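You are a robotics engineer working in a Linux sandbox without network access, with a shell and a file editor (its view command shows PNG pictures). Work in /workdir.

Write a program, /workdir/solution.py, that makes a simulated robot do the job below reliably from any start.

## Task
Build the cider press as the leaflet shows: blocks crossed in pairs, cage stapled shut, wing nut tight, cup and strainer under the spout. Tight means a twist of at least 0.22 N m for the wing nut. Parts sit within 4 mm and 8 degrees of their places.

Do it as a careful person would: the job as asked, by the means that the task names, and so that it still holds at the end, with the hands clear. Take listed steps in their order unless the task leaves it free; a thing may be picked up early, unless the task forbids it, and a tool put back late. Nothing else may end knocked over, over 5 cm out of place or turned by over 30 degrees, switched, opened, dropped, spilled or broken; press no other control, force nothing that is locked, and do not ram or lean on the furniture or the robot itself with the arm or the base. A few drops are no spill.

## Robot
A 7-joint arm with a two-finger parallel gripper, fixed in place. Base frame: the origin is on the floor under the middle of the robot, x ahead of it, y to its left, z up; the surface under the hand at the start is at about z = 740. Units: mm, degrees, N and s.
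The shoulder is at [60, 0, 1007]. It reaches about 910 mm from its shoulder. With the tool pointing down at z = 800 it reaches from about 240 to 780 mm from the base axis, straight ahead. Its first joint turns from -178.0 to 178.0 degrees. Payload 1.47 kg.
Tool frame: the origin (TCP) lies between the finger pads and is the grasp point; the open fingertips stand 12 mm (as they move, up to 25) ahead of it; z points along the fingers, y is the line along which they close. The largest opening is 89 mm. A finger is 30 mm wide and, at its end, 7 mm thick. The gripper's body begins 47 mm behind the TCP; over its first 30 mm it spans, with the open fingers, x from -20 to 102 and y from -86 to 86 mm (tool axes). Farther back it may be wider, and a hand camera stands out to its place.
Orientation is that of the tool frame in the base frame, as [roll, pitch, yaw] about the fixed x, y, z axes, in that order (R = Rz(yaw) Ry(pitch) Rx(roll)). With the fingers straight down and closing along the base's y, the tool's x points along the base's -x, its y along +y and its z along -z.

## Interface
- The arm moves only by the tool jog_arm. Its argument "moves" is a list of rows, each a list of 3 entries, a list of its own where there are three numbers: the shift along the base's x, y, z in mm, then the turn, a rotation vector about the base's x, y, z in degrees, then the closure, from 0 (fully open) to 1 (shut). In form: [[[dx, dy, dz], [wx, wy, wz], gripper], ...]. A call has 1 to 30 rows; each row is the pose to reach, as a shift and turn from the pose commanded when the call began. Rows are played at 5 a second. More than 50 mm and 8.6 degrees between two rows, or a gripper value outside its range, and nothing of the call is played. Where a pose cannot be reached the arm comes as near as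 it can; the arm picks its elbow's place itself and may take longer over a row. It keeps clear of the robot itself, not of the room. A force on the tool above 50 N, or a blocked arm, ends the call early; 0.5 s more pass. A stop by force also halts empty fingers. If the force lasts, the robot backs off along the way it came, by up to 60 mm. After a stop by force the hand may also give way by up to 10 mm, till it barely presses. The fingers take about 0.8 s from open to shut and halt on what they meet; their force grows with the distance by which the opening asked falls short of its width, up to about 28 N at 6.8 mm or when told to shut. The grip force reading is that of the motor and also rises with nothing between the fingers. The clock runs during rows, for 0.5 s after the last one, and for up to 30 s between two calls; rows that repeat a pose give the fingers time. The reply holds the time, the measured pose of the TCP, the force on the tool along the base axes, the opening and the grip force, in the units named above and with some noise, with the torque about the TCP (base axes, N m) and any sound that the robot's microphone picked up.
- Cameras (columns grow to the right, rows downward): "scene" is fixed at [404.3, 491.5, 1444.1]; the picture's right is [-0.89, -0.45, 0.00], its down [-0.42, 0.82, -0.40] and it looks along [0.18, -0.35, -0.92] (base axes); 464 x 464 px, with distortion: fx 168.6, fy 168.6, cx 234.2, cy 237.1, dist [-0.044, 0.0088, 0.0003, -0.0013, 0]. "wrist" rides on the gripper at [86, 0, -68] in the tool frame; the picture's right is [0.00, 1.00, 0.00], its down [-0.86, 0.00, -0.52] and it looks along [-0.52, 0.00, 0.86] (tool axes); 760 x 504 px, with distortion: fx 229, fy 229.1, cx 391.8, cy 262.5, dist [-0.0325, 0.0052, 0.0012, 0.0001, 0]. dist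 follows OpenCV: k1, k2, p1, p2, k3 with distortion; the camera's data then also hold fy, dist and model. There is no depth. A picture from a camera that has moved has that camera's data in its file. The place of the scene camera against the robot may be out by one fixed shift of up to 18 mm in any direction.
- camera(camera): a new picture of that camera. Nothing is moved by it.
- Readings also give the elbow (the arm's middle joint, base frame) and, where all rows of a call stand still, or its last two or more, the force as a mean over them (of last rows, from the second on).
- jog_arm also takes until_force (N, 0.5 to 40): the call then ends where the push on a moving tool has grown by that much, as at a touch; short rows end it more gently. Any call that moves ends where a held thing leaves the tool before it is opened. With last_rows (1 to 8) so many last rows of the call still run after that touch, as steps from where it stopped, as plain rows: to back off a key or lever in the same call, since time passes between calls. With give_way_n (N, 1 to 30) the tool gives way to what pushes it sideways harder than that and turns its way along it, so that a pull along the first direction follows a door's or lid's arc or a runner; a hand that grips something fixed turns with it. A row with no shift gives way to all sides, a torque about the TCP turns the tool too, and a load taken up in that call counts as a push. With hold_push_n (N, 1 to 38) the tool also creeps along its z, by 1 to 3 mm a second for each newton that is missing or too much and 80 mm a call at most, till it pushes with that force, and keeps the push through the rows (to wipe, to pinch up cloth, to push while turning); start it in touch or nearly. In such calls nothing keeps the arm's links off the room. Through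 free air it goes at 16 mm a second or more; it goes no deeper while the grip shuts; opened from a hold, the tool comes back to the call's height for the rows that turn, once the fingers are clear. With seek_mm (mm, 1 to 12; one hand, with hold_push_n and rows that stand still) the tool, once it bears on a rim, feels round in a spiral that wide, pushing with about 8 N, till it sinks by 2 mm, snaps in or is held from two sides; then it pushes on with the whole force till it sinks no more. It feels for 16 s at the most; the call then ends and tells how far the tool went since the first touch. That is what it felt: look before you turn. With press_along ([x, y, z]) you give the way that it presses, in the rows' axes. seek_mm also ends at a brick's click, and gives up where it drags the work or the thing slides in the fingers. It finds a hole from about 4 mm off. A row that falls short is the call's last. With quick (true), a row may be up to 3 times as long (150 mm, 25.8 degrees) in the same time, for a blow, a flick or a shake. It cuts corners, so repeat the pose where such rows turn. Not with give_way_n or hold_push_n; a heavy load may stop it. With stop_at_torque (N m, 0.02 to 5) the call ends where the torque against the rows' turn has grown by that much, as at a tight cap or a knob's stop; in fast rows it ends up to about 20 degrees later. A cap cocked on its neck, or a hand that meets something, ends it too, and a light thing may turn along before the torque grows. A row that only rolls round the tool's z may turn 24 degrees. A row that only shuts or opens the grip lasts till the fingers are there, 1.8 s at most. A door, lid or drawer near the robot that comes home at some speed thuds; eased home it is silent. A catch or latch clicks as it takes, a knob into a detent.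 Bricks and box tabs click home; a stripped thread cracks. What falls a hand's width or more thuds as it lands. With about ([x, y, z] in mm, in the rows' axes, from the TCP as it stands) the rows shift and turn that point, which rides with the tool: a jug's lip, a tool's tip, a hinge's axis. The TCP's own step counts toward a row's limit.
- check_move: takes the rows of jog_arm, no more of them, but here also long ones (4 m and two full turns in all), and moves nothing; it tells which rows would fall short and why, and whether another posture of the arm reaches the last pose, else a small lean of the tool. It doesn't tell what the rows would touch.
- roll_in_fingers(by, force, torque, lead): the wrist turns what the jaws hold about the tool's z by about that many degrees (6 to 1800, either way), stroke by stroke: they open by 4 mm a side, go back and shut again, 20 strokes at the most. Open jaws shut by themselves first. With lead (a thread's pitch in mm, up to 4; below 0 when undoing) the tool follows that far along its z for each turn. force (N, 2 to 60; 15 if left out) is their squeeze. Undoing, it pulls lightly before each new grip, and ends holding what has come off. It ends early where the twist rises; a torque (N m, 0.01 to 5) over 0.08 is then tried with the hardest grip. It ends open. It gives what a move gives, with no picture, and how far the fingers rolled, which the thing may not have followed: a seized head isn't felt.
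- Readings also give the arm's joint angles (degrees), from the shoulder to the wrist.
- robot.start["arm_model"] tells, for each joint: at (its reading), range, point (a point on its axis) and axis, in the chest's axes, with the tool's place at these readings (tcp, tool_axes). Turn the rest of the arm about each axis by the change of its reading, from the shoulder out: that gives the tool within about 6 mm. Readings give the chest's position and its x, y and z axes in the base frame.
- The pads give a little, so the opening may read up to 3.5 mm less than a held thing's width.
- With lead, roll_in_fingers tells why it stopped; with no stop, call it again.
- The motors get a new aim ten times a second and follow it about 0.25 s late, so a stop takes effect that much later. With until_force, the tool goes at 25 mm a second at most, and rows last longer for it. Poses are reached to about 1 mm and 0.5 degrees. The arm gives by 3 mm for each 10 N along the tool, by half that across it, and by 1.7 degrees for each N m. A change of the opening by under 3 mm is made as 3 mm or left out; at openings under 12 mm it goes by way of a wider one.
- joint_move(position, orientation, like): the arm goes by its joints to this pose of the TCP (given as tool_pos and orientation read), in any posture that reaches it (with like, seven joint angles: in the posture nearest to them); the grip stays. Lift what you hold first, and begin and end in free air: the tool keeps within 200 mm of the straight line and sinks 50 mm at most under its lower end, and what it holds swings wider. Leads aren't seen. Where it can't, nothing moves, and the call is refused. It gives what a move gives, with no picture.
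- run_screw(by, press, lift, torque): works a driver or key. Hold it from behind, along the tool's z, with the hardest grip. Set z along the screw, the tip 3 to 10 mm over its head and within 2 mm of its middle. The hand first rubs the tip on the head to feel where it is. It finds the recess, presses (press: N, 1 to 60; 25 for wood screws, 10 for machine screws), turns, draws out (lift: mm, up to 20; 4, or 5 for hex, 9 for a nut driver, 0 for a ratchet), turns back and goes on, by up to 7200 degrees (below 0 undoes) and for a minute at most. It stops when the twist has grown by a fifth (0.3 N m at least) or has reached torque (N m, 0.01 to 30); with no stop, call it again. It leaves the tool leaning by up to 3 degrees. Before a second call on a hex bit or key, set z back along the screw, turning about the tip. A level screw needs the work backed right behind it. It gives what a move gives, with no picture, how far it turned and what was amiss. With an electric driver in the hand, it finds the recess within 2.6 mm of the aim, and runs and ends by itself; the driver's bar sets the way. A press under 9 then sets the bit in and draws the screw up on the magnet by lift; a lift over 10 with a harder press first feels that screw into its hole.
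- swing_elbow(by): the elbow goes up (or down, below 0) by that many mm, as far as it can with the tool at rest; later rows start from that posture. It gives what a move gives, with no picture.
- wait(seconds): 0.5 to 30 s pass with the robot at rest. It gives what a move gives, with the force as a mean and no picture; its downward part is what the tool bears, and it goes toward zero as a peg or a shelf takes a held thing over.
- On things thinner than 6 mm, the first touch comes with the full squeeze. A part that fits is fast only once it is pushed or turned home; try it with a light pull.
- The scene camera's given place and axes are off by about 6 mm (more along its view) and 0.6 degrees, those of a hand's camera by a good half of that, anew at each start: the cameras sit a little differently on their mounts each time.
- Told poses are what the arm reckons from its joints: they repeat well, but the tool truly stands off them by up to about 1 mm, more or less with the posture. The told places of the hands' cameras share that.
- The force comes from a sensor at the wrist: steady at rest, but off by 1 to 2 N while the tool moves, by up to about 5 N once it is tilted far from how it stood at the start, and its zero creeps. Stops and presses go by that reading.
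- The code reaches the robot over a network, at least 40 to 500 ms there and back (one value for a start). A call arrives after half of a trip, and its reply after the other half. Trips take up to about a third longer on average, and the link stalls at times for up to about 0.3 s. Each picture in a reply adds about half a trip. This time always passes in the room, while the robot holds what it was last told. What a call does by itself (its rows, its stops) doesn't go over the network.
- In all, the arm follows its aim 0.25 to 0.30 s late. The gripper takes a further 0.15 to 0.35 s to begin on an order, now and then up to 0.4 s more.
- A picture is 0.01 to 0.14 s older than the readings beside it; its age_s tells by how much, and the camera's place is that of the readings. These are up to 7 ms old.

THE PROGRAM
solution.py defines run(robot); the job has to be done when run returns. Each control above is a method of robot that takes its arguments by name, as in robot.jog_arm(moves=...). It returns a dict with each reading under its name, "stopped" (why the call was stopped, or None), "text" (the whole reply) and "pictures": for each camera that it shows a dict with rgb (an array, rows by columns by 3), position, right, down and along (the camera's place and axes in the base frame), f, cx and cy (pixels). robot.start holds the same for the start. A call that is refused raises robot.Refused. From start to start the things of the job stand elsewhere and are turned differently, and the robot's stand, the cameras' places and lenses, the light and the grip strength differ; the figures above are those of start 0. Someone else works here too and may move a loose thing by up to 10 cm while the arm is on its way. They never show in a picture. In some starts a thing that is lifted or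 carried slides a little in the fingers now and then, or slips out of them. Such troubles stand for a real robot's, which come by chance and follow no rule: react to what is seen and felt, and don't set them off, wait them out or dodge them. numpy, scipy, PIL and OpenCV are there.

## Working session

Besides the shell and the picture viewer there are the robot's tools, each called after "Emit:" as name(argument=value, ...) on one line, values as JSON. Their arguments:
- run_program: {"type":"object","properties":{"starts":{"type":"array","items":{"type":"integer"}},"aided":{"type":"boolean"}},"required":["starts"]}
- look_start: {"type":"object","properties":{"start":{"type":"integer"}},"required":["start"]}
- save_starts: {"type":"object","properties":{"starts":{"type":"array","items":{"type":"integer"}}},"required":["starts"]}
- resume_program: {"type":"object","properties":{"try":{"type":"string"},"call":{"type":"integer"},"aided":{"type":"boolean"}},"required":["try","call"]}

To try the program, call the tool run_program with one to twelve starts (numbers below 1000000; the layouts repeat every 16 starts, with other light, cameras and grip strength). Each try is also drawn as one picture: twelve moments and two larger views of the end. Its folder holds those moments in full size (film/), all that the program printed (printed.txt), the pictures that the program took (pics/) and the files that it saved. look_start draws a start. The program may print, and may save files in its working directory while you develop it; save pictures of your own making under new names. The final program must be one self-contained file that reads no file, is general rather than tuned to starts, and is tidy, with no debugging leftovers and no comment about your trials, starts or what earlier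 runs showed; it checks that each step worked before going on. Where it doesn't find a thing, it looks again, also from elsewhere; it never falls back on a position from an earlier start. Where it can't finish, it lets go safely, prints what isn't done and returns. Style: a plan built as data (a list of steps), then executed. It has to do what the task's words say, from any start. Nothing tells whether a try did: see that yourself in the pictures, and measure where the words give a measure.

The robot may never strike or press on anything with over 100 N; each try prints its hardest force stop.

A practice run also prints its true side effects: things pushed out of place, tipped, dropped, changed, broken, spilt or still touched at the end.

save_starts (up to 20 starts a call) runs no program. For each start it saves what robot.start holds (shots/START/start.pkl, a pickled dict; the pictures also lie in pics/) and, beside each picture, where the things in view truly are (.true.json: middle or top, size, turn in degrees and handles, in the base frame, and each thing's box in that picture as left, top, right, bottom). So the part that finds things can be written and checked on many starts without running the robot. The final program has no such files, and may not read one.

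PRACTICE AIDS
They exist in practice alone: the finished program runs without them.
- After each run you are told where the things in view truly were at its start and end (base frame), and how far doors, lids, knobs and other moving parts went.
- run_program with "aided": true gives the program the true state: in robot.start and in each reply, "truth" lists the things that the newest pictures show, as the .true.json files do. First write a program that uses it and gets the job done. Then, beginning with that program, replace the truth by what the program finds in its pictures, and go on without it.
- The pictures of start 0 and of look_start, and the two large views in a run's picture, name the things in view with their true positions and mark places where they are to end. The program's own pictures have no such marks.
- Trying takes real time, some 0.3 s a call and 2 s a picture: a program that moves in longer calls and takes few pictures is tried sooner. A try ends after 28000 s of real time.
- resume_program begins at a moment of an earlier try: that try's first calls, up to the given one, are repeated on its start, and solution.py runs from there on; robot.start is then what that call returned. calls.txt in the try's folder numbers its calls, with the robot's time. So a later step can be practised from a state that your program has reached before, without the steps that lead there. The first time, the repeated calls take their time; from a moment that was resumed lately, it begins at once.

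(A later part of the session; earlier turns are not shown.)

```bash
cd /workdir; cat src/40_arm.py src/50_plan.py src/55_steps.py
```

```text
# ------------------------------------------------------------------- the arm

class Setback(Exception):
    """A try went wrong in a way that another try may mend."""


class Slip(Setback):
    """What the fingers held has left them."""


def pose_of(reading):
    pose = shift(*reading["tool_pos"])
    pose[:3, :3] = Rotation.from_euler("xyz", reading["orientation"], degrees=True).as_matrix()
    return pose


class Joints:
    """The arm's kinematics, for many postures at a time."""

    def __init__(self, start):
        model = start["arm_model"]
        chest = shift(*start["chest position"])
        chest[:3, :3] = Rotation.from_matrix(np.array(start["chest axes"], float).T).as_matrix()
        self.at, self.limits = np.array(model["at"], float), np.array(model["range"], float)
        self.points, self.axes = apply(chest, model["point"]), unit(np.array(model["axis"]) @ chest[:3, :3].T)
        self.tool = shift(*model["tcp"])
        self.tool[:3, :3] = Rotation.from_matrix(np.array(model["tool_axes"], float).T).as_matrix()
        self.tool = chest @ self.tool
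        self.shoulder = self.points[0]

    def forward(self, angles):
        """The tool's poses, and a point on and the direction of each joint's axis."""
        chain = np.tile(np.eye(4), (len(angles), 1, 1))
        points, axes = np.zeros((2, len(angles), 7, 3))
        for joint, (point, axis) in enumerate(zip(self.points, self.axes)):
            points[:, joint] = chain[:, :3, :3] @ point + chain[:, :3, 3]
            axes[:, joint] = chain[:, :3, :3] @ axis
            link = np.tile(np.eye(4), (len(angles), 1, 1))
            link[:, :3, :3] = Rotation.from_rotvec(np.outer(angles[:, joint] - self.at[joint], axis),
                                                   degrees=True).as_matrix()
            link[:, :3, 3] = point - link[:, :3, :3] @ point
            chain = chain @ link
        return chain @ self.tool, points, axes

    def solve(self, poses, near=None):
        """Postures for these poses, with the elbow up or near given ones, and which of them reach."""
        poses = np.asarray(poses)
        out = poses[:, :3, 3] - self.shoulder
        heading = np.degrees(np.arctan2(out[:, 1], out[:, 0]))
        angles = np.tile([0.0, 15, 0, 100, 0, 65, 0], (len(poses), 1))
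        angles[:, 0] = heading
        angles[:, 6] = wrap(heading - np.degrees(np.arctan2(-poses[:, 0, 1], poses[:, 1, 1])) - 180)
        if near is not None:
            angles = np.array(near, float)
        low, high = self.limits[:, 0] + 4, self.limits[:, 1] - 4
        low[3], low[6], high[6] = 34.0, -400.0, 400.0
        freedom = np.array([1, 1, 0.04, 1, 1, 1, 1])
        for _ in range(30):
            tools, points, axes = self.forward(angles)
            spin = Rotation.from_matrix(poses[:, :3, :3] @ tools[:, :3, :3].transpose(0, 2, 1)).as_rotvec()
            miss = np.c_[poses[:, :3, 3] - tools[:, :3, 3], 300 * spin]
            if np.abs(miss).max() < 0.05:
                break
            rates = np.concatenate([np.cross(axes, tools[:, None, :3, 3] - points), 300 * axes], 2) * freedom[:, None]
            pull = np.linalg.solve(rates.transpose(0, 2, 1) @ rates + 30 * np.eye(6), miss[..., None])
            step = np.degrees((rates @ pull)[..., 0]) * freedom
            angles = np.clip(angles + step * np.minimum(1, 25 / (np.abs(step).max(1, keepdims=True) + 1e-9)), low, high)
        if near is None:
            angles[:, 6] = wrap(angles[:, 6])
        return angles, (np.abs(miss).max(1) < 0.6) & (np.abs(angles[:, 6]) < self.limits[6, 1] - 10)

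    @staticmethod
    def strain(angles):
        """How awkward postures are: stretched, folded, the elbow far back, the wrist far round or nearly straight."""
        def beyond(value, limit, scale):
            return (np.maximum(value - limit, 0) / scale) ** 2
        return (beyond(-angles[:, 3], -50, 10) + beyond(angles[:, 3], 160, 8) + beyond(np.abs(angles[:, 6]), 110, 40)
                + beyond(np.abs(angles[:, 4]), 35, 30) + beyond(np.abs(angles[:, 2]), 3, 10)
                + beyond(-angles[:, 1], 34, 3) * (angles[:, 0] < -12))

    def links(self, angles):
        """Points along forearm and wrist; the links lie within 55 mm of them."""
        _, points, axes = self.forward(angles)
        elbow, wrist, flange = points[:, 3], points[:, 5], points[:, 6]
        behind = wrist - 200 * axes[:, 4]
        spine = [elbow, (elbow + behind) / 2, *(behind + (wrist - behind) * share for share in (0, 0.25, 0.5, 0.75, 1)),
                 flange - 50 * axes[:, 6], flange - 110 * axes[:, 6]]
        return np.stack(spine, 1)


class Arm:
    """Moves the robot and takes the hand camera's pictures. Its poses are those that agree with the camera's data."""

    def __init__(self, robot):
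        self.robot, self.reading, self.joints = robot, robot.start, Joints(robot.start)
        self.closure, self.aim = 0.0, pose_of(robot.start)
        self.mount = self.told_mount = inverse(self.aim) @ told_camera(robot.start["pictures"]["wrist"])
        self.offset = np.zeros(3)       # from the tool's place as it is read to that by the last picture's data
        self.sightings = []             # the tool's axes and that offset, picture by picture
        self.least_gap = -np.inf        # while the fingers hold something they stay wider than this

    @property
    def pose(self):
        return shift(*self.offset) @ pose_of(self.reading)

    @property
    def gap(self):
        return self.reading["finger_gap"]

    @property
    def twist(self):
        """The torque against a clockwise turn of the tool, seen from above."""
        return self.reading["torque"][2]

    def view_of(self, picture):
        tool = told_camera(picture) @ inverse(self.told_mount)
        self.offset = tool[:3, 3] - self.reading["tool_pos"]
        self.sightings.append((tool[:3, :3], self.offset))
        return View(picture, tool, self.mount, self.gap)

    def look(self):
        return self.view_of(self.robot.camera(camera="wrist")["pictures"]["wrist"])

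    def centre_tool(self, views):
        """Counts the part of the offset that turns with the tool as a part of the camera's place on it."""
        rows = np.vstack([np.c_[axes, np.eye(3)] for axes, _ in self.sightings] + [0.5 * np.eye(6)[2]])
        error = np.linalg.lstsq(rows, np.append([offset for _, offset in self.sightings], 0), rcond=None)[0][:3]
        self.mount, self.told_mount = shift(*error) @ self.mount, shift(*error) @ self.told_mount
        self.offset, self.sightings = self.offset - self.pose[:3, :3] @ error, []
        for view in views:
            view.tool, view.mount = view.tool @ shift(*-error), self.mount

    def rebase(self):
        """Reckons the next moves from where the tool is, not from where it was sent."""
        self.aim = self.pose

    def arrived(self, reading, goal):
        """Takes in the reply to a move, and tells whether the tool is at its goal."""
        self.reading = reading
        there = not reading["stopped"] and apart(goal, self.pose)[0] < 8
        self.aim = goal if there else self.pose
        if self.gap < self.least_gap:
            self.least_gap = -np.inf
            raise Slip("it slipped out of the fingers")
        return there

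    def follow(self, poses, **guards):
        """Plays poses as rows. Tells whether all of them were played."""
        for first in range(0, len(poses), 30):
            batch = poses[first:first + 30]
            rows = [[*(part.tolist() for part in between(self.aim, pose)), self.closure] for pose in batch]
            if not self.arrived(self.robot.jog_arm(moves=rows, **guards), batch[-1]):
                return False
        return True

    def line(self, *goals, step=35.0, settle=1, **guards):
        """Goes straight from goal to goal, in rows of that length, and stays at the last for some rows."""
        poses = [pose for leg in zip((self.aim, *goals), goals) for pose in steps_to(*leg, step, 7.0)]
        return self.follow(poses + poses[-1:] * settle, **guards)

    def roll(self, angle, step, rise=0.0, **guards):
        """Turns the upright tool about itself, in rows of that angle. Tells whether all of them were played."""
        count = int(np.ceil(abs(angle) / step))
        return self.follow([moved(self.aim, rise * share * UP, angle * share * UP)
                            for share in np.arange(1, count + 1) / count], **guards)

    def swing(self, pose, angles=None):
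        """Goes to a pose by the joints. Tells whether it got there."""
        angles = self.joints.solve([pose])[0][0] if angles is None else angles
        orientation = Rotation.from_matrix(pose[:3, :3]).as_euler("xyz", degrees=True)
        try:
            reading = self.robot.joint_move(position=(pose[:3, 3] - self.offset).tolist(),
                                            orientation=orientation.tolist(), like=angles.tolist())
        except self.robot.Refused:
            return False
        return self.arrived(reading, pose)

    def open(self, gap):
        self.least_gap, self.closure = -np.inf, float(np.clip((89.6 - gap) / 90.0, 0, 1))
        self.follow([self.aim] * 2)

    def shut(self, width):
        """Shuts the jaws, and tells whether they hold something of that width."""
        self.closure = 1.0
        self.follow([self.aim] * 3)
        holding = width - 5 < self.gap < width + 4
        self.least_gap = max(self.gap - 6, self.gap / 2) if holding else -np.inf
        return holding


# ------------------------------------------------------------ planning moves

SAFE_HEIGHT = TABLE + SPINDLE_TOP + 65     # what swings across the table keeps above this


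@dataclass(eq=False)
class Place:
    """Where a thing is to go.

    supports: the things that fix the place; find: gives its pose from theirs.
    period: the turn about the vertical that leaves the thing as good as before.
    approach: offsets, in the place's axes, by which the thing comes in; drop: how far above it is let go.
    """
    supports: list
    find: object
    period: float
    approach: tuple = ((0, 0, STANDOFF),)
    drop: float = 0.0
    lying: np.ndarray = field(default_factory=shift)
    most_lean: float = 90.0

    def pose(self, angle):
        return self.find() @ turn(z=angle) @ inverse(self.lying)

    def offsets(self):
        return tuple(self.find()[:3, :3] @ offset for offset in self.approach)

    def way(self, angle, grip):
        """The tool's poses by which it brings a thing here, last the one in which it lets go."""
        return way_to(moved(self.pose(angle) @ grip, self.drop * UP), self.offsets())


@dataclass(eq=False)
class Visit:
    """The tool's way down to a thing or a place, its climb from there to a safe height, and the posture up there."""
    way: list
    angle: float
    cost: float
    climb: list = None
    posture: np.ndarray = None


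@dataclass(eq=False)
class Transfer:
    grip: Grip
    take: Visit
    put: Visit
    place: Place

    @property
    def cost(self):
        return self.grip.cost + self.take.cost + self.put.cost


def angles_of(period):
    return np.arange(0.0, 360.0, period or 30.0)


def way_to(contact, offsets):
    return [moved(contact, offset) for offset in offsets] + [contact]


def empty_handed(way):
    """A way without its shifts along the closing line, so that open jaws keep clear of what lies between them."""
    contact, closing = way[-1], way[-1][:3, 1]
    offsets = [pose[:3, 3] - contact[:3, 3] for pose in way[:-1]]
    return way_to(contact, [offset - closing * (offset @ closing) for offset in offsets])


def ways_to_grip(pose, grip, way_out):
    """The tool comes by the way out of a tight place; else straight down or, if it leans far, along its fingers."""
    contact = spun(pose @ grip.pose, grip.skew, apply(pose, grip.point))
    ways = [way_to(contact, way_out or [STANDOFF * UP])]
    if contact[2, 2] > -0.85 and not way_out:
        ways.append(way_to(contact, [-1.5 * STANDOFF * contact[:3, 2]]))
    return ways


def penalty(room, least, ample):
    return np.inf if room < least else 4 * (max(ample - room, 0) / (ample - least)) ** 2


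class Planner:
    """Chooses grips and ways that the arm can follow without touching anything."""

    def __init__(self, joints, scene, fixed_camera):
        self.joints, self.scene, self.fixed_camera = joints, scene, np.array(fixed_camera, float)
        self.pedestal = Shape().drum(80, -300, 90), shift(*joints.shoulder)

    def hand_cost(self, pose, gap, bodies):
        pads, rest = (apply(pose, points) for points in hand_skin(gap))
        if pads[:, 2].min() < TABLE + 1:
            return np.inf
        return max(penalty(min(clearance(rest, bodies, 12), rest[:, 2].min() - TABLE), 3, 12),
                   penalty(clearance(pads, bodies, 4), 1, 4))

    def arm_cost(self, postures, bodies):
        links = self.joints.links(postures).reshape(-1, 3)
        return (self.joints.strain(postures).max() + penalty(clearance(links, bodies, 90), 60, 90)
                + penalty(np.linalg.norm(links - self.fixed_camera, axis=1).min(), 115, 170))

    def allows(self, way, thing, grip, posture):
        """Whether the arm can follow a way with a thing in its hand, and let go of it there."""
        bodies = self.scene.bodies(thing)
        postures, reached = self.joints.solve(way, [posture] * len(way))
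        costs = [self.hand_cost(pose, grip.release, bodies) for pose in way]
        return reached.all() and self.arm_cost(postures, bodies) + sum(costs) < np.inf

    def climbs(self, near, hang):
        """Ways from a pose up to a safe height: straight up for a part of it, then drawn in toward the shoulder."""
        wrist, rise = near[:3, 3] - WRIST * near[:3, 2] - self.joints.shoulder, max(SAFE_HEIGHT + hang - near[2, 3], 0) * UP
        out, reach = unit(wrist * (1, 1, 0)), np.linalg.norm(wrist[:2])
        radii = sorted({np.clip(reach, *span) for span in ((240, 540), (310, 450), (310, 360))}, reverse=True)
        if reach > 600:     # hardly farther in than keeps the arm's stretch the same
            radii.append(np.sqrt(wrist @ wrist - (wrist + rise)[2] ** 2) - 20)
        for radius in radii:
            for share in (0.25, 0.0, 0.6) if radius != reach else (0.0,):
                yield [near, moved(near, share * rise), moved(near, rise + out * (radius - reach))]

    def complete(self, visit, posture, thing, grip, gap):
        """Gives a visit its start on high and its whole cost; the cost is infinite where it can't be made."""
        bodies = self.scene.bodies(thing) + [self.pedestal]
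        load = apply(inverse(grip.pose), thing.kind.shape.corners)
        contact, near, low = visit.way[-1], visit.way[0], 0.0
        visit.cost = np.inf
        for pose in [near, *steps_to(near, visit.way[1], 20, 90), *visit.way[2:]][::-1]:
            low = max(low, self.hand_cost(pose, gap, bodies))
            if low == np.inf:
                return visit
        for climb in self.climbs(near, max(25.0, contact[2, 3] - apply(contact, load)[:, 2].min())):
            poses = [pose for leg in zip(climb, climb[1:]) for pose in steps_to(*leg, 45, 90)]
            postures, reached = self.joints.solve([contact, near, *poses], [posture] * (len(poses) + 2))
            total, high = low + self.arm_cost(postures, bodies) if reached.all() else np.inf, 0.0
            for pose in poses[:-1]:
                if total + high < visit.cost:
                    high = max(high, self.hand_cost(pose, gap, bodies) - low,
                               penalty(clearance(apply(pose, load), bodies, 15), 3, 15))
            if total + high < visit.cost:
                visit.cost, visit.climb, visit.posture = total + high, climb[1:], postures[-1]
            if visit.cost < low + self.joints.strain(posture[None])[0] + 1:
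                break
        return visit

    def offers(self, grips, angles, ways_of):
        """For each grip the visits whose last pose the arm reaches, with their postures, the easiest first."""
        ways = [(grip, angle, way) for grip in grips for angle in angles for way in ways_of(grip, angle)]
        postures, reached = self.joints.solve([way[-1] for _, _, way in ways])
        strains, offers = self.joints.strain(postures), {grip: [] for grip in grips}
        for index in np.argsort(strains, kind="stable"):
            grip, angle, way = ways[index]
            if reached[index]:
                offers[grip].append((Visit(way, angle, strains[index]), postures[index]))
        return offers

    def best_visit(self, offers, thing, grip, gap):
        best = Visit([], 0.0, np.inf)
        for visit, posture in offers:
            if visit.cost + 0.3 < best.cost:
                best = min(best, self.complete(visit, posture, thing, grip, gap), key=lambda visit: visit.cost)
        return best

    def takes(self, thing, pose, grips, way_out=()):
        """A function that gives a grip's best visit to a thing, and the least that each grip's may cost."""
        offers = self.offers(grips, angles_of(thing.kind.period),
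                             lambda grip, angle: ways_to_grip(pose @ turn(z=angle), grip, way_out))
        return (lru_cache(None)(lambda grip: self.best_visit(offers[grip], thing, grip, grip.opening)),
                {grip: found[0][0].cost if found else np.inf for grip, found in offers.items()})

    def puts(self, thing, place, grips):
        """The same for visits to a place."""
        offers = self.offers(grips, angles_of(place.period), lambda grip, angle: [place.way(angle, grip.pose)])
        for grip, found in offers.items():
            if found and -found[0][0].way[-1][2, 2] < np.cos(np.radians(place.most_lean)):
                found.clear()
        return (lru_cache(None)(lambda grip: self.best_visit(offers[grip], thing, grip, grip.release)),
                {grip: found[0][0].cost if found else np.inf for grip, found in offers.items()})

    @staticmethod
    def cheapest(takes, puts, place, limit=np.inf):
        """The cheapest transfer by one grip, or None if there is none under the limit."""
        (take, take_least), (put, put_least), best = takes, puts, None
        least = {grip: grip.cost + take_least[grip] + put_least[grip] for grip in take_least if grip in put_least}
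        for grip in sorted(least, key=least.get):
            if least[grip] >= limit:
                break
            if grip.cost + take_least[grip] + put(grip).cost < limit:
                transfer = Transfer(grip, take(grip), put(grip), place)
                if transfer.cost < limit:
                    best, limit = transfer, transfer.cost
        return best

    def free_spots(self, thing):
        """The roomiest spots within easy reach, amid the things on the table."""
        bodies, shape = self.scene.bodies(thing), thing.kind.shape
        spots = np.vstack([arc(radius, count=73) for radius in (380, 450, 520, 590)]) + self.joints.shoulder[:2]
        spots = at_height(spots, TABLE)
        spots = spots[self.scene.on_table(spots, 110)]
        room = np.array([clearance(spot + np.outer((5, 50, 100), UP), bodies, 160) for spot in spots])
        merit = room - np.linalg.norm(spots - thing.pose[:3, 3], axis=1) / 10
        chosen = []
        for index in np.argsort(-merit):
            if room[index] > np.linalg.norm(shape.half[:2]) + 15 and all(
                    np.linalg.norm(spots[index] - spot) > 90 for spot in chosen):
                chosen.append(spots[index])
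        return chosen[:4]

    def transfer(self, thing, places):
        """The next transfer that brings a thing toward one of these places: straight there, or to a better spot."""
        kind = thing.kind
        grips = [grip for grip in kind.grips if grip not in thing.failed]
        takes = self.takes(thing, thing.pose, grips, thing.way_out)
        puts = {place: self.puts(thing, place, [grip for grip in kind.grips if not grip.skew]) for place in places}

        def onward(takes, limit):
            found = (self.cheapest(takes, puts[place], place, limit) for place in places)
            return min(filter(None, found), key=lambda transfer: transfer.cost, default=None)

        best = onward(takes, np.inf)
        limit = best.cost - 7 if best else np.inf
        first_grips = first_few(grips, lambda grip: grip.cost + takes[1][grip], lambda grip: takes[0](grip).cost, limit)
        from_above = [grip for grip in kind.grips if not grip.skew and grip.pose[2, 2] < -0.5]
        last_grips = [grip for put, least in puts.values() for grip in
                      first_few(from_above, lambda grip: grip.cost + least[grip], lambda grip: put(grip).cost, limit)]
        for spot in self.free_spots(thing) if first_grips and last_grips else []:
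            for angle in np.arange(0, kind.period or 1, 30):
                pose = shift(*spot) @ turn(z=angle) @ shift(*-kind.shape.middle[:2])
                second = onward(self.takes(thing, pose, last_grips), limit)
                place = Place([], lambda pose=pose: pose, kind.period)
                first = second and self.cheapest(takes, self.puts(thing, place, first_grips), place, limit - second.cost)
                if first:
                    best, limit = first, first.cost + second.cost
        return best

    def set_down(self, thing, grip):
        """A transfer of what is in the hand to a free spot: level if that can be, else as it hangs from an upright tool."""
        hanging = tool_down(0) @ inverse(grip.pose)
        hanging[:3, 3] = 0, 0, -(thing.kind.shape.corners @ hanging[2, :3]).min()
        for lying in (shift(*-thing.kind.shape.middle[:2]), hanging):
            for spot in self.free_spots(thing):
                place = Place([], lambda spot=spot: shift(*spot), 0, lying=inverse(lying))
                visit = self.puts(thing, place, [grip])[0](grip)
                if visit.cost < np.inf:
                    return Transfer(grip, visit, visit, place)
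        return None


def first_few(grips, least, cost, limit, count=5):
    """The first few grips, by their least cost, whose whole cost is under a limit."""
    grips = [grip for grip in sorted(grips, key=least) if least(grip) < limit]
    return list(islice((grip for grip in grips if grip.cost + cost(grip) < min(limit, least(grip) + 6)), count))


# ------------------------------------------------------------------ the plan

@dataclass(eq=False)
class Step:
    """One part and its place in the press's frame. Offsets of the approach are in the part's own axes."""
    name: str
    kind: Kind
    pose: np.ndarray
    period: float
    approach: tuple = ()
    action: str = "install"


def over_spindle(height):
    return ((0, 0, SPINDLE_TOP + 14 - height),)


PLAN = [
    Step("look round", PRESS, shift(), 360, action="prepare"),
    Step("drain disc", DISC, shift(z=FLOOR), 0, over_spindle(FLOOR)),
    *(Step(f"half-moon board {number}", MOON, turn(z=angle) @ shift(0.5, 0, FLOOR + 10), 360, ((4, 0, 35), (4, 0, 3)))
      for number, angle in ((1, 180), (2, 0))),
    *(Step(f"block {2 * layer + number}", BLOCK, turn(z=90 * layer) @ shift(0, y, FLOOR + 36 + 20 * layer), 180, ((0, 0, 28),))
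      for layer in range(3) for number, y in ((1, 28), (2, -28))),
    *(Step(f"cage half {number}", CAGE, turn(z=angle) @ shift(z=FLOOR), 360, ((5, 0, 110), (5, 0, 3), (0, 0, 3)))
      for number, angle in ((1, 180), (2, 0))),
    *(Step(f"staple {number}", STAPLE, shift(0, y, FLOOR + LUG_TOP), 180, ((0, 0, LEG + 12),))
      for number, y in ((1, LUG_Y), (2, -LUG_Y))),
    Step("pressure plate", PLATE, shift(z=FLOOR + 96), 0, over_spindle(FLOOR + 96)),
    Step("washer", WASHER, shift(z=FLOOR + 114), 0, over_spindle(FLOOR + 114)),
    Step("wing nut", NUT, shift(z=NUT_START), 0, over_spindle(NUT_START)),
    Step("wing nut tight", NUT, shift(z=NUT_SEAT), 0, action="tighten"),
    Step("cup", CUP, shift(CUP_X, 0, BOARD), 360, ((32, 0, 40), (32, 0, 12), (2, 0, 12), (2, 0, 2))),
    Step("strainer", STRAINER, shift(CUP_X, 0, BOARD + 47), 0, ((32, 0, 30), (32, 0, 12), (0, 0, 12))),
]
```

```bash
cd /workdir; cat src/60_build.py
```

```text
# ------------------------------------------------------------- doing the job

SEEN = 0.4          # the least support at which a close view bears a thing out
TIGHT = 0.4         # N m
MOST_TRIES = 14     # transfers and setbacks in one step
NUDGES = ((0, 0), (0, 0), (2, 0), (-2, 0), (0, 1.6), (0, -1.6), (4, 0), (-4, 0))    # across and along the closing line


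def error_of(thing, goal):
    """How far, and by what angle, a thing is off its goal; a round thing may be turned any way."""
    by = thing.middle - apply(goal, thing.kind.shape.middle)
    spin = between(goal, thing.pose)[1]
    if thing.kind is NUT:       # it may meet the thread a little higher or lower
        by[2] /= 2
    return np.linalg.norm(by), np.linalg.norm(spin if thing.kind.period else spin[:2])


class Builder:
    def __init__(self, robot):
        self.arm, self.scene = Arm(robot), Scene()
        self.planner = Planner(self.arm.joints, self.scene, robot.start["pictures"]["scene"]["position"])
        self.first_view = self.arm.view_of(robot.start["pictures"]["wrist"])
        self.trail = []                     # the poses by which the tool came down from a safe height
        self.asides = cycle((0, -15, 15, -7, 7, -22, 22))
        self.press = self.just_put = None
        self.load = None                    # the thing in the hand
        self.anchor = self.grip = None      # how it has been held since it last slid, and what the last look made of that

    # getting about

    def over(self, heading, radius, lean):
        """A pose at a safe height, by its heading and distance from the shoulder, with the camera outward."""
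        return (shift(*self.arm.joints.shoulder[:2]) @ turn(z=heading) @ shift(radius, 0, SAFE_HEIGHT + 35)
                @ tool_down(0, lean))

    def heading_of(self, point):
        x, y = (point - self.arm.joints.shoulder)[:2]
        return np.degrees(np.arctan2(y, x)), np.hypot(x, y)

    def travel(self, pose, posture=None):
        """Swings from one pose at a safe height to another, if need be by way of poses in easier reach."""
        if self.arm.swing(pose, posture):
            return
        for end in (self.arm.pose, pose):
            self.arm.swing(moved(self.over(self.heading_of(end[:3, 3])[0], 400, 0), 70 * UP))
            if self.arm.swing(pose, posture):
                return
        heading, radius = self.heading_of(pose[:3, 3] - WRIST * pose[:3, 2])
        halt = moved(pose, apply(turn(z=heading), (400 - radius, 0, 20)))
        if not (self.arm.swing(halt) and self.arm.line(pose)):
            raise Setback("the arm finds no way there")

    def descend(self, poses):
        """Goes down by these poses; the last 70 mm slowly, and no farther than to a touch."""
        self.trail = [self.arm.aim, *poses]
        path = [pose for leg in zip(self.trail, poses) for pose in steps_to(*leg, 5, 1)]
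        fast, slow = path[:-14][::-7][::-1], path[-14:] + path[-1:]
        if not (self.arm.follow(fast) and self.arm.follow(slow, until_force=10)):
            raise Setback("the arm was held up on its way down")

    def withdraw(self):
        """Goes back up the way that the tool came."""
        if self.trail:
            top, *lower = self.trail
            above = [pose for pose in lower[::-1] if pose[2, 3] > self.arm.pose[2, 3] + 1]
            if not self.arm.line(*above, top, settle=0):
                self.arm.line(moved(self.arm.pose, 30 * UP), top, step=15, settle=0)
            self.trail = []

    # looking

    def look_from(self, poses):
        views = []
        for pose in poses:
            with suppress(Setback):
                self.travel(pose)
                views.append(self.arm.look())
        return views

    def round_press(self, angles):
        """Poses from which the camera faces the tray, by the tool's heading and lean."""
        tray, heading = apply(self.press.pose, FLOOR * UP), self.heading_of(self.press.pose[:3, 3])[0]
        return [shift(*tray) @ tool_down(heading + yaw, lean) @ shift(10, 0, -250) for yaw, lean in angles]

    def find_press(self):
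        """Finds the press, and with its help where the camera truly sits on the hand."""
        self.scene.things.clear()
        views = [self.first_view]
        for heading in (0, 45, -45, 90, -90, None):
            self.scene.search(views[-1:], shift(400, 0, TABLE), (400, 650), [PRESS])
            if self.scene.things or heading is None:
                break
            views += self.look_from([self.over(heading, 400, -12)])
        if not self.scene.things:
            raise Setback("the press is nowhere to be seen")
        self.press = press = self.scene.things[0]
        views = self.look_from(self.round_press(((0, -22), (100, 20), (100, -22), (0, 15), (-100, -22), (-100, 20))))
        if len(views) < 3:
            raise Setback("the arm finds no way round the press")
        self.arm.centre_tool(views)
        pose, mount, support = calibrate(PRESS.shape, level(moved(press.pose, (TABLE - press.pose[2, 3]) * UP)), views)
        if support < 0.5:
            raise Setback("the press isn't seen clearly")
        press.pose, press.built, self.arm.mount = pose, True, mount
        self.scene.frame = level(moved(pose, (TABLE - pose[2, 3]) * UP))
        self.scene.things.append(Thing(WALL, self.scene.frame, built=True))

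    def survey(self):
        """Looks over the whole table for the things whose places aren't known, each time from elsewhere."""
        ahead = yaw_of(self.press.pose) + 90 + next(self.asides)
        views = self.look_from([self.over(ahead + side, 500, -28) for side in (-60, -30, 0, 30, 60)]
                               + [self.over(ahead + side, 340, -8) for side in (55, 0, -55)])
        self.scene.search(views, self.scene.frame @ shift(*TABLE_TOP.mean(0)), np.ptp(TABLE_TOP, axis=0) / 2 + 40)

    def prepare(self, step):
        self.find_press()
        for _ in range(3):
            if any(len(self.scene.of(kind)) < kind.count for kind in KINDS):
                self.survey()
        for leaflet in self.scene.of(LEAFLET):
            leaflet.built = True
        return True

    def find_again(self, thing):
        """Makes sure where a thing and its neighbours are now; looks from elsewhere if it has gone."""
        for aside, nearer in ((0, 70), (18, 0), (-18, 140)):
            heading, radius = self.heading_of(thing.middle)
            pose = self.over(heading + aside, np.clip(radius - nearer, 340, 540), np.interp(radius, (200, 850), (-4, -26)))
            for view in self.look_from([pose]):
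                self.scene.update(view, thing.middle)
                if thing.sure and self.scene.best_views(thing.kind, thing.pose, [view], thing):
                    return
        if not thing.sure:
            self.survey()
        if not thing.sure:
            raise Setback(f"the {thing.kind.name} isn't to be found")

    def refit(self, thing, view, leeway):
        """Fits a thing, which may have been shifted and turned, to a close view. Tells whether the view bears it out."""
        pose, support = locate(thing.kind.shape, thing.pose, view, leeway, self.scene.bodies(thing), thing.kind.period)
        if support > SEEN:
            thing.pose = pose
        return support > SEEN

    def refit_supports(self, place, view):
        """Brings up to date the things that fix a place."""
        for support in place.supports:
            leeway = (1, 1, 0.5, 0.05, 0.05, 0.2) if support is self.press else (3, 3, 0.7, 0.3, 0.3, 3)
            pose, share = fit(support.kind.shape, support.pose, [view], leeway, self.scene.bodies(support))
            support.pose = pose if share > 0.45 else support.pose

    def refit_load(self, view):
        """Finds how the thing sits in the hand now."""
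        thing, anchor = self.load, self.anchor
        thing.pose, slid = locate_held(thing.kind.shape, view.tool @ inverse(anchor.pose), anchor.point, view,
                                       self.scene.bodies(thing))
        self.grip = replace(anchor, pose=inverse(thing.pose) @ view.tool)
        if slid:
            self.anchor = self.grip

    def refit_released(self, thing, goal, view, may_catch):
        """Fits a thing that has been let go: as it would settle at its goal or, if it may have caught, as it was held."""
        shape, others = thing.kind.shape, self.scene.bodies(thing)
        by, spin = between(goal @ shift(*shape.middle), thing.pose @ shift(*shape.middle))
        settled = spun(moved(goal, by * (1, 1, 0)), spin[2], apply(goal, shape.middle) + by)
        pose, support = locate(shape, settled, view, (3, 3, 0.5, 0.3, 0.3, 4), others, thing.kind.period)
        if may_catch and support < 0.72:
            caught, merit = locate(shape, thing.pose, view, (3, 3, 3, 4, 4, 4), others, thing.kind.period)
            pose, support = (caught, merit) if merit > support + 0.12 else (pose, support)
        thing.pose, thing.sure = pose if support > SEEN else settled, support > SEEN

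    # carrying

    def grasp(self, thing, grip, way):
        """Goes in along a way, takes hold of a thing and brings it back out."""
        self.arm.rebase()
        inward = empty_handed(way)
        self.arm.line(*inward, step=5, until_force=8)
        if apart(self.arm.pose, way[-1])[0] > 3:
            self.arm.line(inward[0], step=12, settle=0)
            raise Setback("the fingers met something")
        if not self.arm.shut(grip.width):
            self.arm.open(grip.opening if not thing.way_out else grip.release)
            self.arm.line(*inward[-2::-1], step=12, settle=0)
            raise Setback(f"the grip on the {thing.kind.name} failed")
        self.load, self.anchor, self.grip = thing, grip, grip
        self.arm.line(*way[-2::-1], step=12, settle=0)

    def take(self, thing, transfer):
        grip, visit, expected = transfer.grip, transfer.take, thing.pose
        self.arm.open(grip.opening)
        self.travel(visit.climb[-1], visit.posture)
        thing.failed += (grip,)
        self.descend([visit.climb[0], visit.way[0]])
        thing.sure = self.refit(thing, self.arm.look(), (4, 4, 6 if thing.kind is WASHER else 1, 0.5, 0.5, 4))
        distance, angle = error_of(thing, expected)
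        if not thing.sure or distance > 7 or angle > 10:
            thing.failed = thing.failed[:-1] if thing.sure else thing.failed
            raise Setback(f"the {thing.kind.name} isn't where it was seen")
        correction = thing.pose @ inverse(expected)
        self.grasp(thing, grip, [moved(pose, *between(visit.way[-1], correction @ visit.way[-1])) for pose in visit.way])
        thing.failed = ()
        self.withdraw()

    def way_in(self, transfer):
        """The way to a transfer's place for the thing as it now sits in the hand."""
        way = transfer.place.way(transfer.put.angle, self.grip.pose)
        distance, angle = apart(transfer.grip.pose, self.grip.pose)
        if (distance > 4 or angle > 5) and not self.planner.allows(way, self.load, self.grip, transfer.put.posture):
            raise Setback(f"the {self.load.kind.name} has slid too far in the fingers")
        return way

    def lower(self, transfer):
        """Lowers the load into its place. Where it meets something on the way, lifts it and looks again."""
        for across, along in NUDGES:
            view = self.arm.look()
            self.refit_load(view)
            self.refit_supports(transfer.place, view)
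            closing = view.tool[:3, 1]
            way = [moved(pose, along * closing + across * np.cross(closing, UP)) for pose in self.way_in(transfer)]
            self.arm.rebase()
            self.arm.line(way[0], step=5)
            self.arm.line(*way[1:], step=5, until_force=8)
            if apart(self.arm.pose, way[-1])[0] < (6 if self.load.kind is NUT else 2.8):
                return way
            self.arm.line(*(pose for pose in way[::-1] if pose[2, 3] > self.arm.pose[2, 3] - 1), step=10, settle=2)
        raise Setback(f"the {self.load.kind.name} doesn't go into its place")

    def let_go(self, transfer, way):
        """Opens the jaws, backs out and looks where the thing has come to rest."""
        thing, grip, place = self.load, self.grip, transfer.place
        thing.pose = moved(self.arm.pose @ inverse(grip.pose), -place.drop * UP)
        thing.way_out = tuple(offset + place.drop * UP for offset in place.offsets()) if place.supports else ()
        self.just_put, self.load, self.grip = thing, None, None
        self.arm.open(grip.release)
        self.arm.line(*empty_handed(way[:-1] + [self.arm.aim])[-2::-1], step=15, settle=2)
        view = self.arm.look()
        self.refit_released(thing, place.pose(transfer.put.angle), view, bool(place.supports))
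        if not thing.sure:
            raise Setback(f"the {thing.kind.name} isn't where it was put")
        self.refit_supports(place, view)

    def put(self, transfer, exact):
        """Puts the load in a transfer's place; if that has to be exact, sets it right while it is a little off."""
        thing, visit, place = self.load, transfer.put, transfer.place
        self.travel(visit.climb[-1], visit.posture)
        self.refit_load(self.arm.look())
        near = self.way_in(transfer)[0]
        self.descend([moved(visit.climb[0], *between(visit.way[0], near)), near])
        for most_distance, most_angle in ((2.2, 5), (2.8, 6), (3.4, 7)):
            self.let_go(transfer, self.lower(transfer))
            distance, angle = error_of(thing, place.pose(visit.angle))
            if not exact or (distance < most_distance and angle < most_angle):
                return self.withdraw()
            if distance > 12 or angle > 15:
                break
            self.grasp(thing, transfer.grip, way_to(thing.pose @ transfer.grip.pose, place.offsets()))
        raise Setback(f"the {thing.kind.name} is off its place")

    def recover(self):
        """Gets back to a safe height with an empty hand."""
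        try:
            self.withdraw()
            transfer = self.load and self.planner.set_down(self.load, self.grip)
            if transfer:
                self.put(transfer, exact=False)
        except Slip:
            self.note_fall()
        except Setback as setback:
            print(setback)
        self.withdraw()

    def let_down(self):
        """The last resort with a load that has nowhere to go: lowers it till it touches, and lets go."""
        top = self.arm.pose
        with suppress(Slip):
            self.arm.line(moved(top, (TABLE - top[2, 3]) * UP), step=5, until_force=6)
        self.arm.open(self.grip.release)
        self.arm.line(top)

    def note_fall(self):
        """The load is to be looked for on the table under the hand."""
        thing, self.load, self.grip = self.load, None, None
        thing.pose, thing.sure, thing.way_out = shift(*self.arm.pose[:2, 3], TABLE), False, ()

    # the steps

    def place_of(self, step):
        if step.kind is STAPLE:
            halves = [half for half in self.scene.of(CAGE) if half.built]

            def between_lugs():
                nominal = self.press.pose @ step.pose
                lugs = np.vstack([apply(half.pose, LUGS) for half in halves])
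                a, b = lugs[np.argsort(np.linalg.norm(lugs - nominal[:3, 3], axis=1))[:2]]
                x, y, _ = (b - a) @ nominal[:3, :3]
                return shift(*(a + b) / 2) @ turn(z=yaw_of(nominal) + np.degrees(np.arctan(y / x)))
            return Place(halves, between_lugs, step.period, step.approach, lying=LYING)
        if step.kind is STRAINER:
            cup = self.scene.of(CUP)[0]
            return Place([cup], lambda: shift(*cup.pose[:3, 3] + 47 * UP) @ turn(z=yaw_of(self.press.pose)), 0, step.approach)
        return Place([self.press], lambda: self.press.pose @ step.pose, step.period, step.approach,
                     most_lean=15 if step.kind is NUT else 90)

    def holes_of_rest(self):
        """The places in which a staple stands upright, to be taken anew from above."""
        rest = self.choose(REST)
        self.find_again(rest)
        return [Place([rest], lambda x=x: level(rest.pose) @ shift(x, 0, REST_TOP) @ turn(z=90), 180,
                      ((0, 0, LEG - 2),), 14, LYING, 58) for x in (24, -24)]

    def choose(self, kind):
        """The loose thing of a kind to go for: one that has been set down near its place, else the handiest."""
        if all(thing.built for thing in self.scene.of(kind)):
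            self.survey()
        loose = [thing for thing in self.scene.of(kind) if not thing.built]
        if not loose:
            raise Setback(f"no {kind.name} is to be found")
        return min(loose, key=lambda thing: (not thing.way_out, thing.setbacks // 3,
                                             abs(self.heading_of(thing.middle)[1] - 480)))

    def install(self, step):
        """Makes one transfer toward a part's place. Tells whether the part is now there."""
        thing, goal = self.choose(step.kind), self.place_of(step)
        try:
            lying = step.kind is STAPLE and thing.pose[2, 2] > 0.7
            places = self.holes_of_rest() if lying else [goal]
            if thing is not self.just_put:
                self.find_again(thing)
            self.just_put = None
            transfer = self.planner.transfer(thing, places)
            if not transfer:
                thing.failed = ()
                raise Setback(f"there is no safe grip on the {thing.kind.name}")
            self.take(thing, transfer)
            self.put(transfer, exact=transfer.place is goal)
        except Setback:
            thing.setbacks += 1
            raise
        thing.built = transfer.place is goal
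        return thing.built

    def hub_grip(self, nut, heading):
        """The upright tool's pose on the nut's hub, across its wings, from which a clockwise stroke can start."""
        yaw = heading - 45 + (yaw_of(nut.pose) - heading + 45) % 180
        return shift(*self.press.pose[:2, 3], nut.pose[2, 3]) @ turn(z=yaw) @ NUT.grips[0].pose

    def tighten(self, step):
        """Turns the nut down by half turns, and then by small steps until the twist is enough."""
        nut, heading = self.scene.of(NUT)[0], self.heading_of(self.press.pose[:3, 3])[0]
        seat, idle = apply(self.press.pose, step.pose[:3, 3])[2], []
        self.arm.open(76)
        start = self.hub_grip(nut, heading)
        self.travel(moved(start, (SAFE_HEIGHT + 25 - start[2, 3]) * UP))
        self.descend([moved(start, 30 * UP)])
        for _ in range(20):
            if not self.refit(nut, self.arm.look(), (1, 1, 3, 2, 2, 4)):
                raise Setback("the wing nut isn't seen on the spindle")
            start, left = self.hub_grip(nut, heading), nut.pose[2, 3] - seat
            self.arm.rebase()
            self.arm.roll(wrap(yaw_of(start) - heading) - wrap(yaw_of(self.arm.aim) - heading), 22)
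            self.arm.line(start, step=5, until_force=10)
            idle.append(self.arm.twist)
            if not self.arm.shut(NUT.grips[0].width):
                self.arm.open(76)
                raise Setback("the grip on the wing nut failed")
            self.arm.least_gap = -np.inf
            stroke = wrap(yaw_of(start) - heading) + 95
            free = self.arm.roll(-stroke, 22 if left > 3 else 10, -PITCH * stroke / 360, stop_at_torque=0.15)
            tight = not free and self.wring(np.mean(idle))
            nut.pose = level(self.arm.pose @ inverse(NUT.grips[0].pose))
            self.arm.open(76)
            if tight:
                self.refit(nut, self.arm.look(), (1, 1, 3, 2, 2, 4))
                self.withdraw()
                print(f"the wing nut is tight, {nut.pose[2, 3] - seat:.1f} mm from the height that the leaflet gives it")
                return True
        raise Setback("the wing nut doesn't come tight")

    def wring(self, idle):
        """Turns on by small steps, through the hub's slip in the jaws, and tells whether the twist has come to be enough."""
        for _ in range(18):
            self.arm.roll(-3.5, 2)
            if self.arm.twist - idle > TIGHT:
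                return True
        return False

    def do(self, step):
        """Carries a step out, and mends what goes wrong on the way. Tells whether it is done."""
        for _ in range(MOST_TRIES):
            try:
                if not self.load and getattr(self, step.action)(step):
                    return True
            except Setback as setback:
                print(f"{step.name}: {setback}")
                if isinstance(setback, Slip):
                    self.note_fall()
            self.recover()
        return False


def run(robot):
    builder = Builder(robot)
    for number, step in enumerate(PLAN):
        if not builder.do(step):
            if builder.load:
                builder.let_down()
            print("not done:", ", ".join(step.name for step in PLAN[number:]))
            return
    print("the cider press is built")
```

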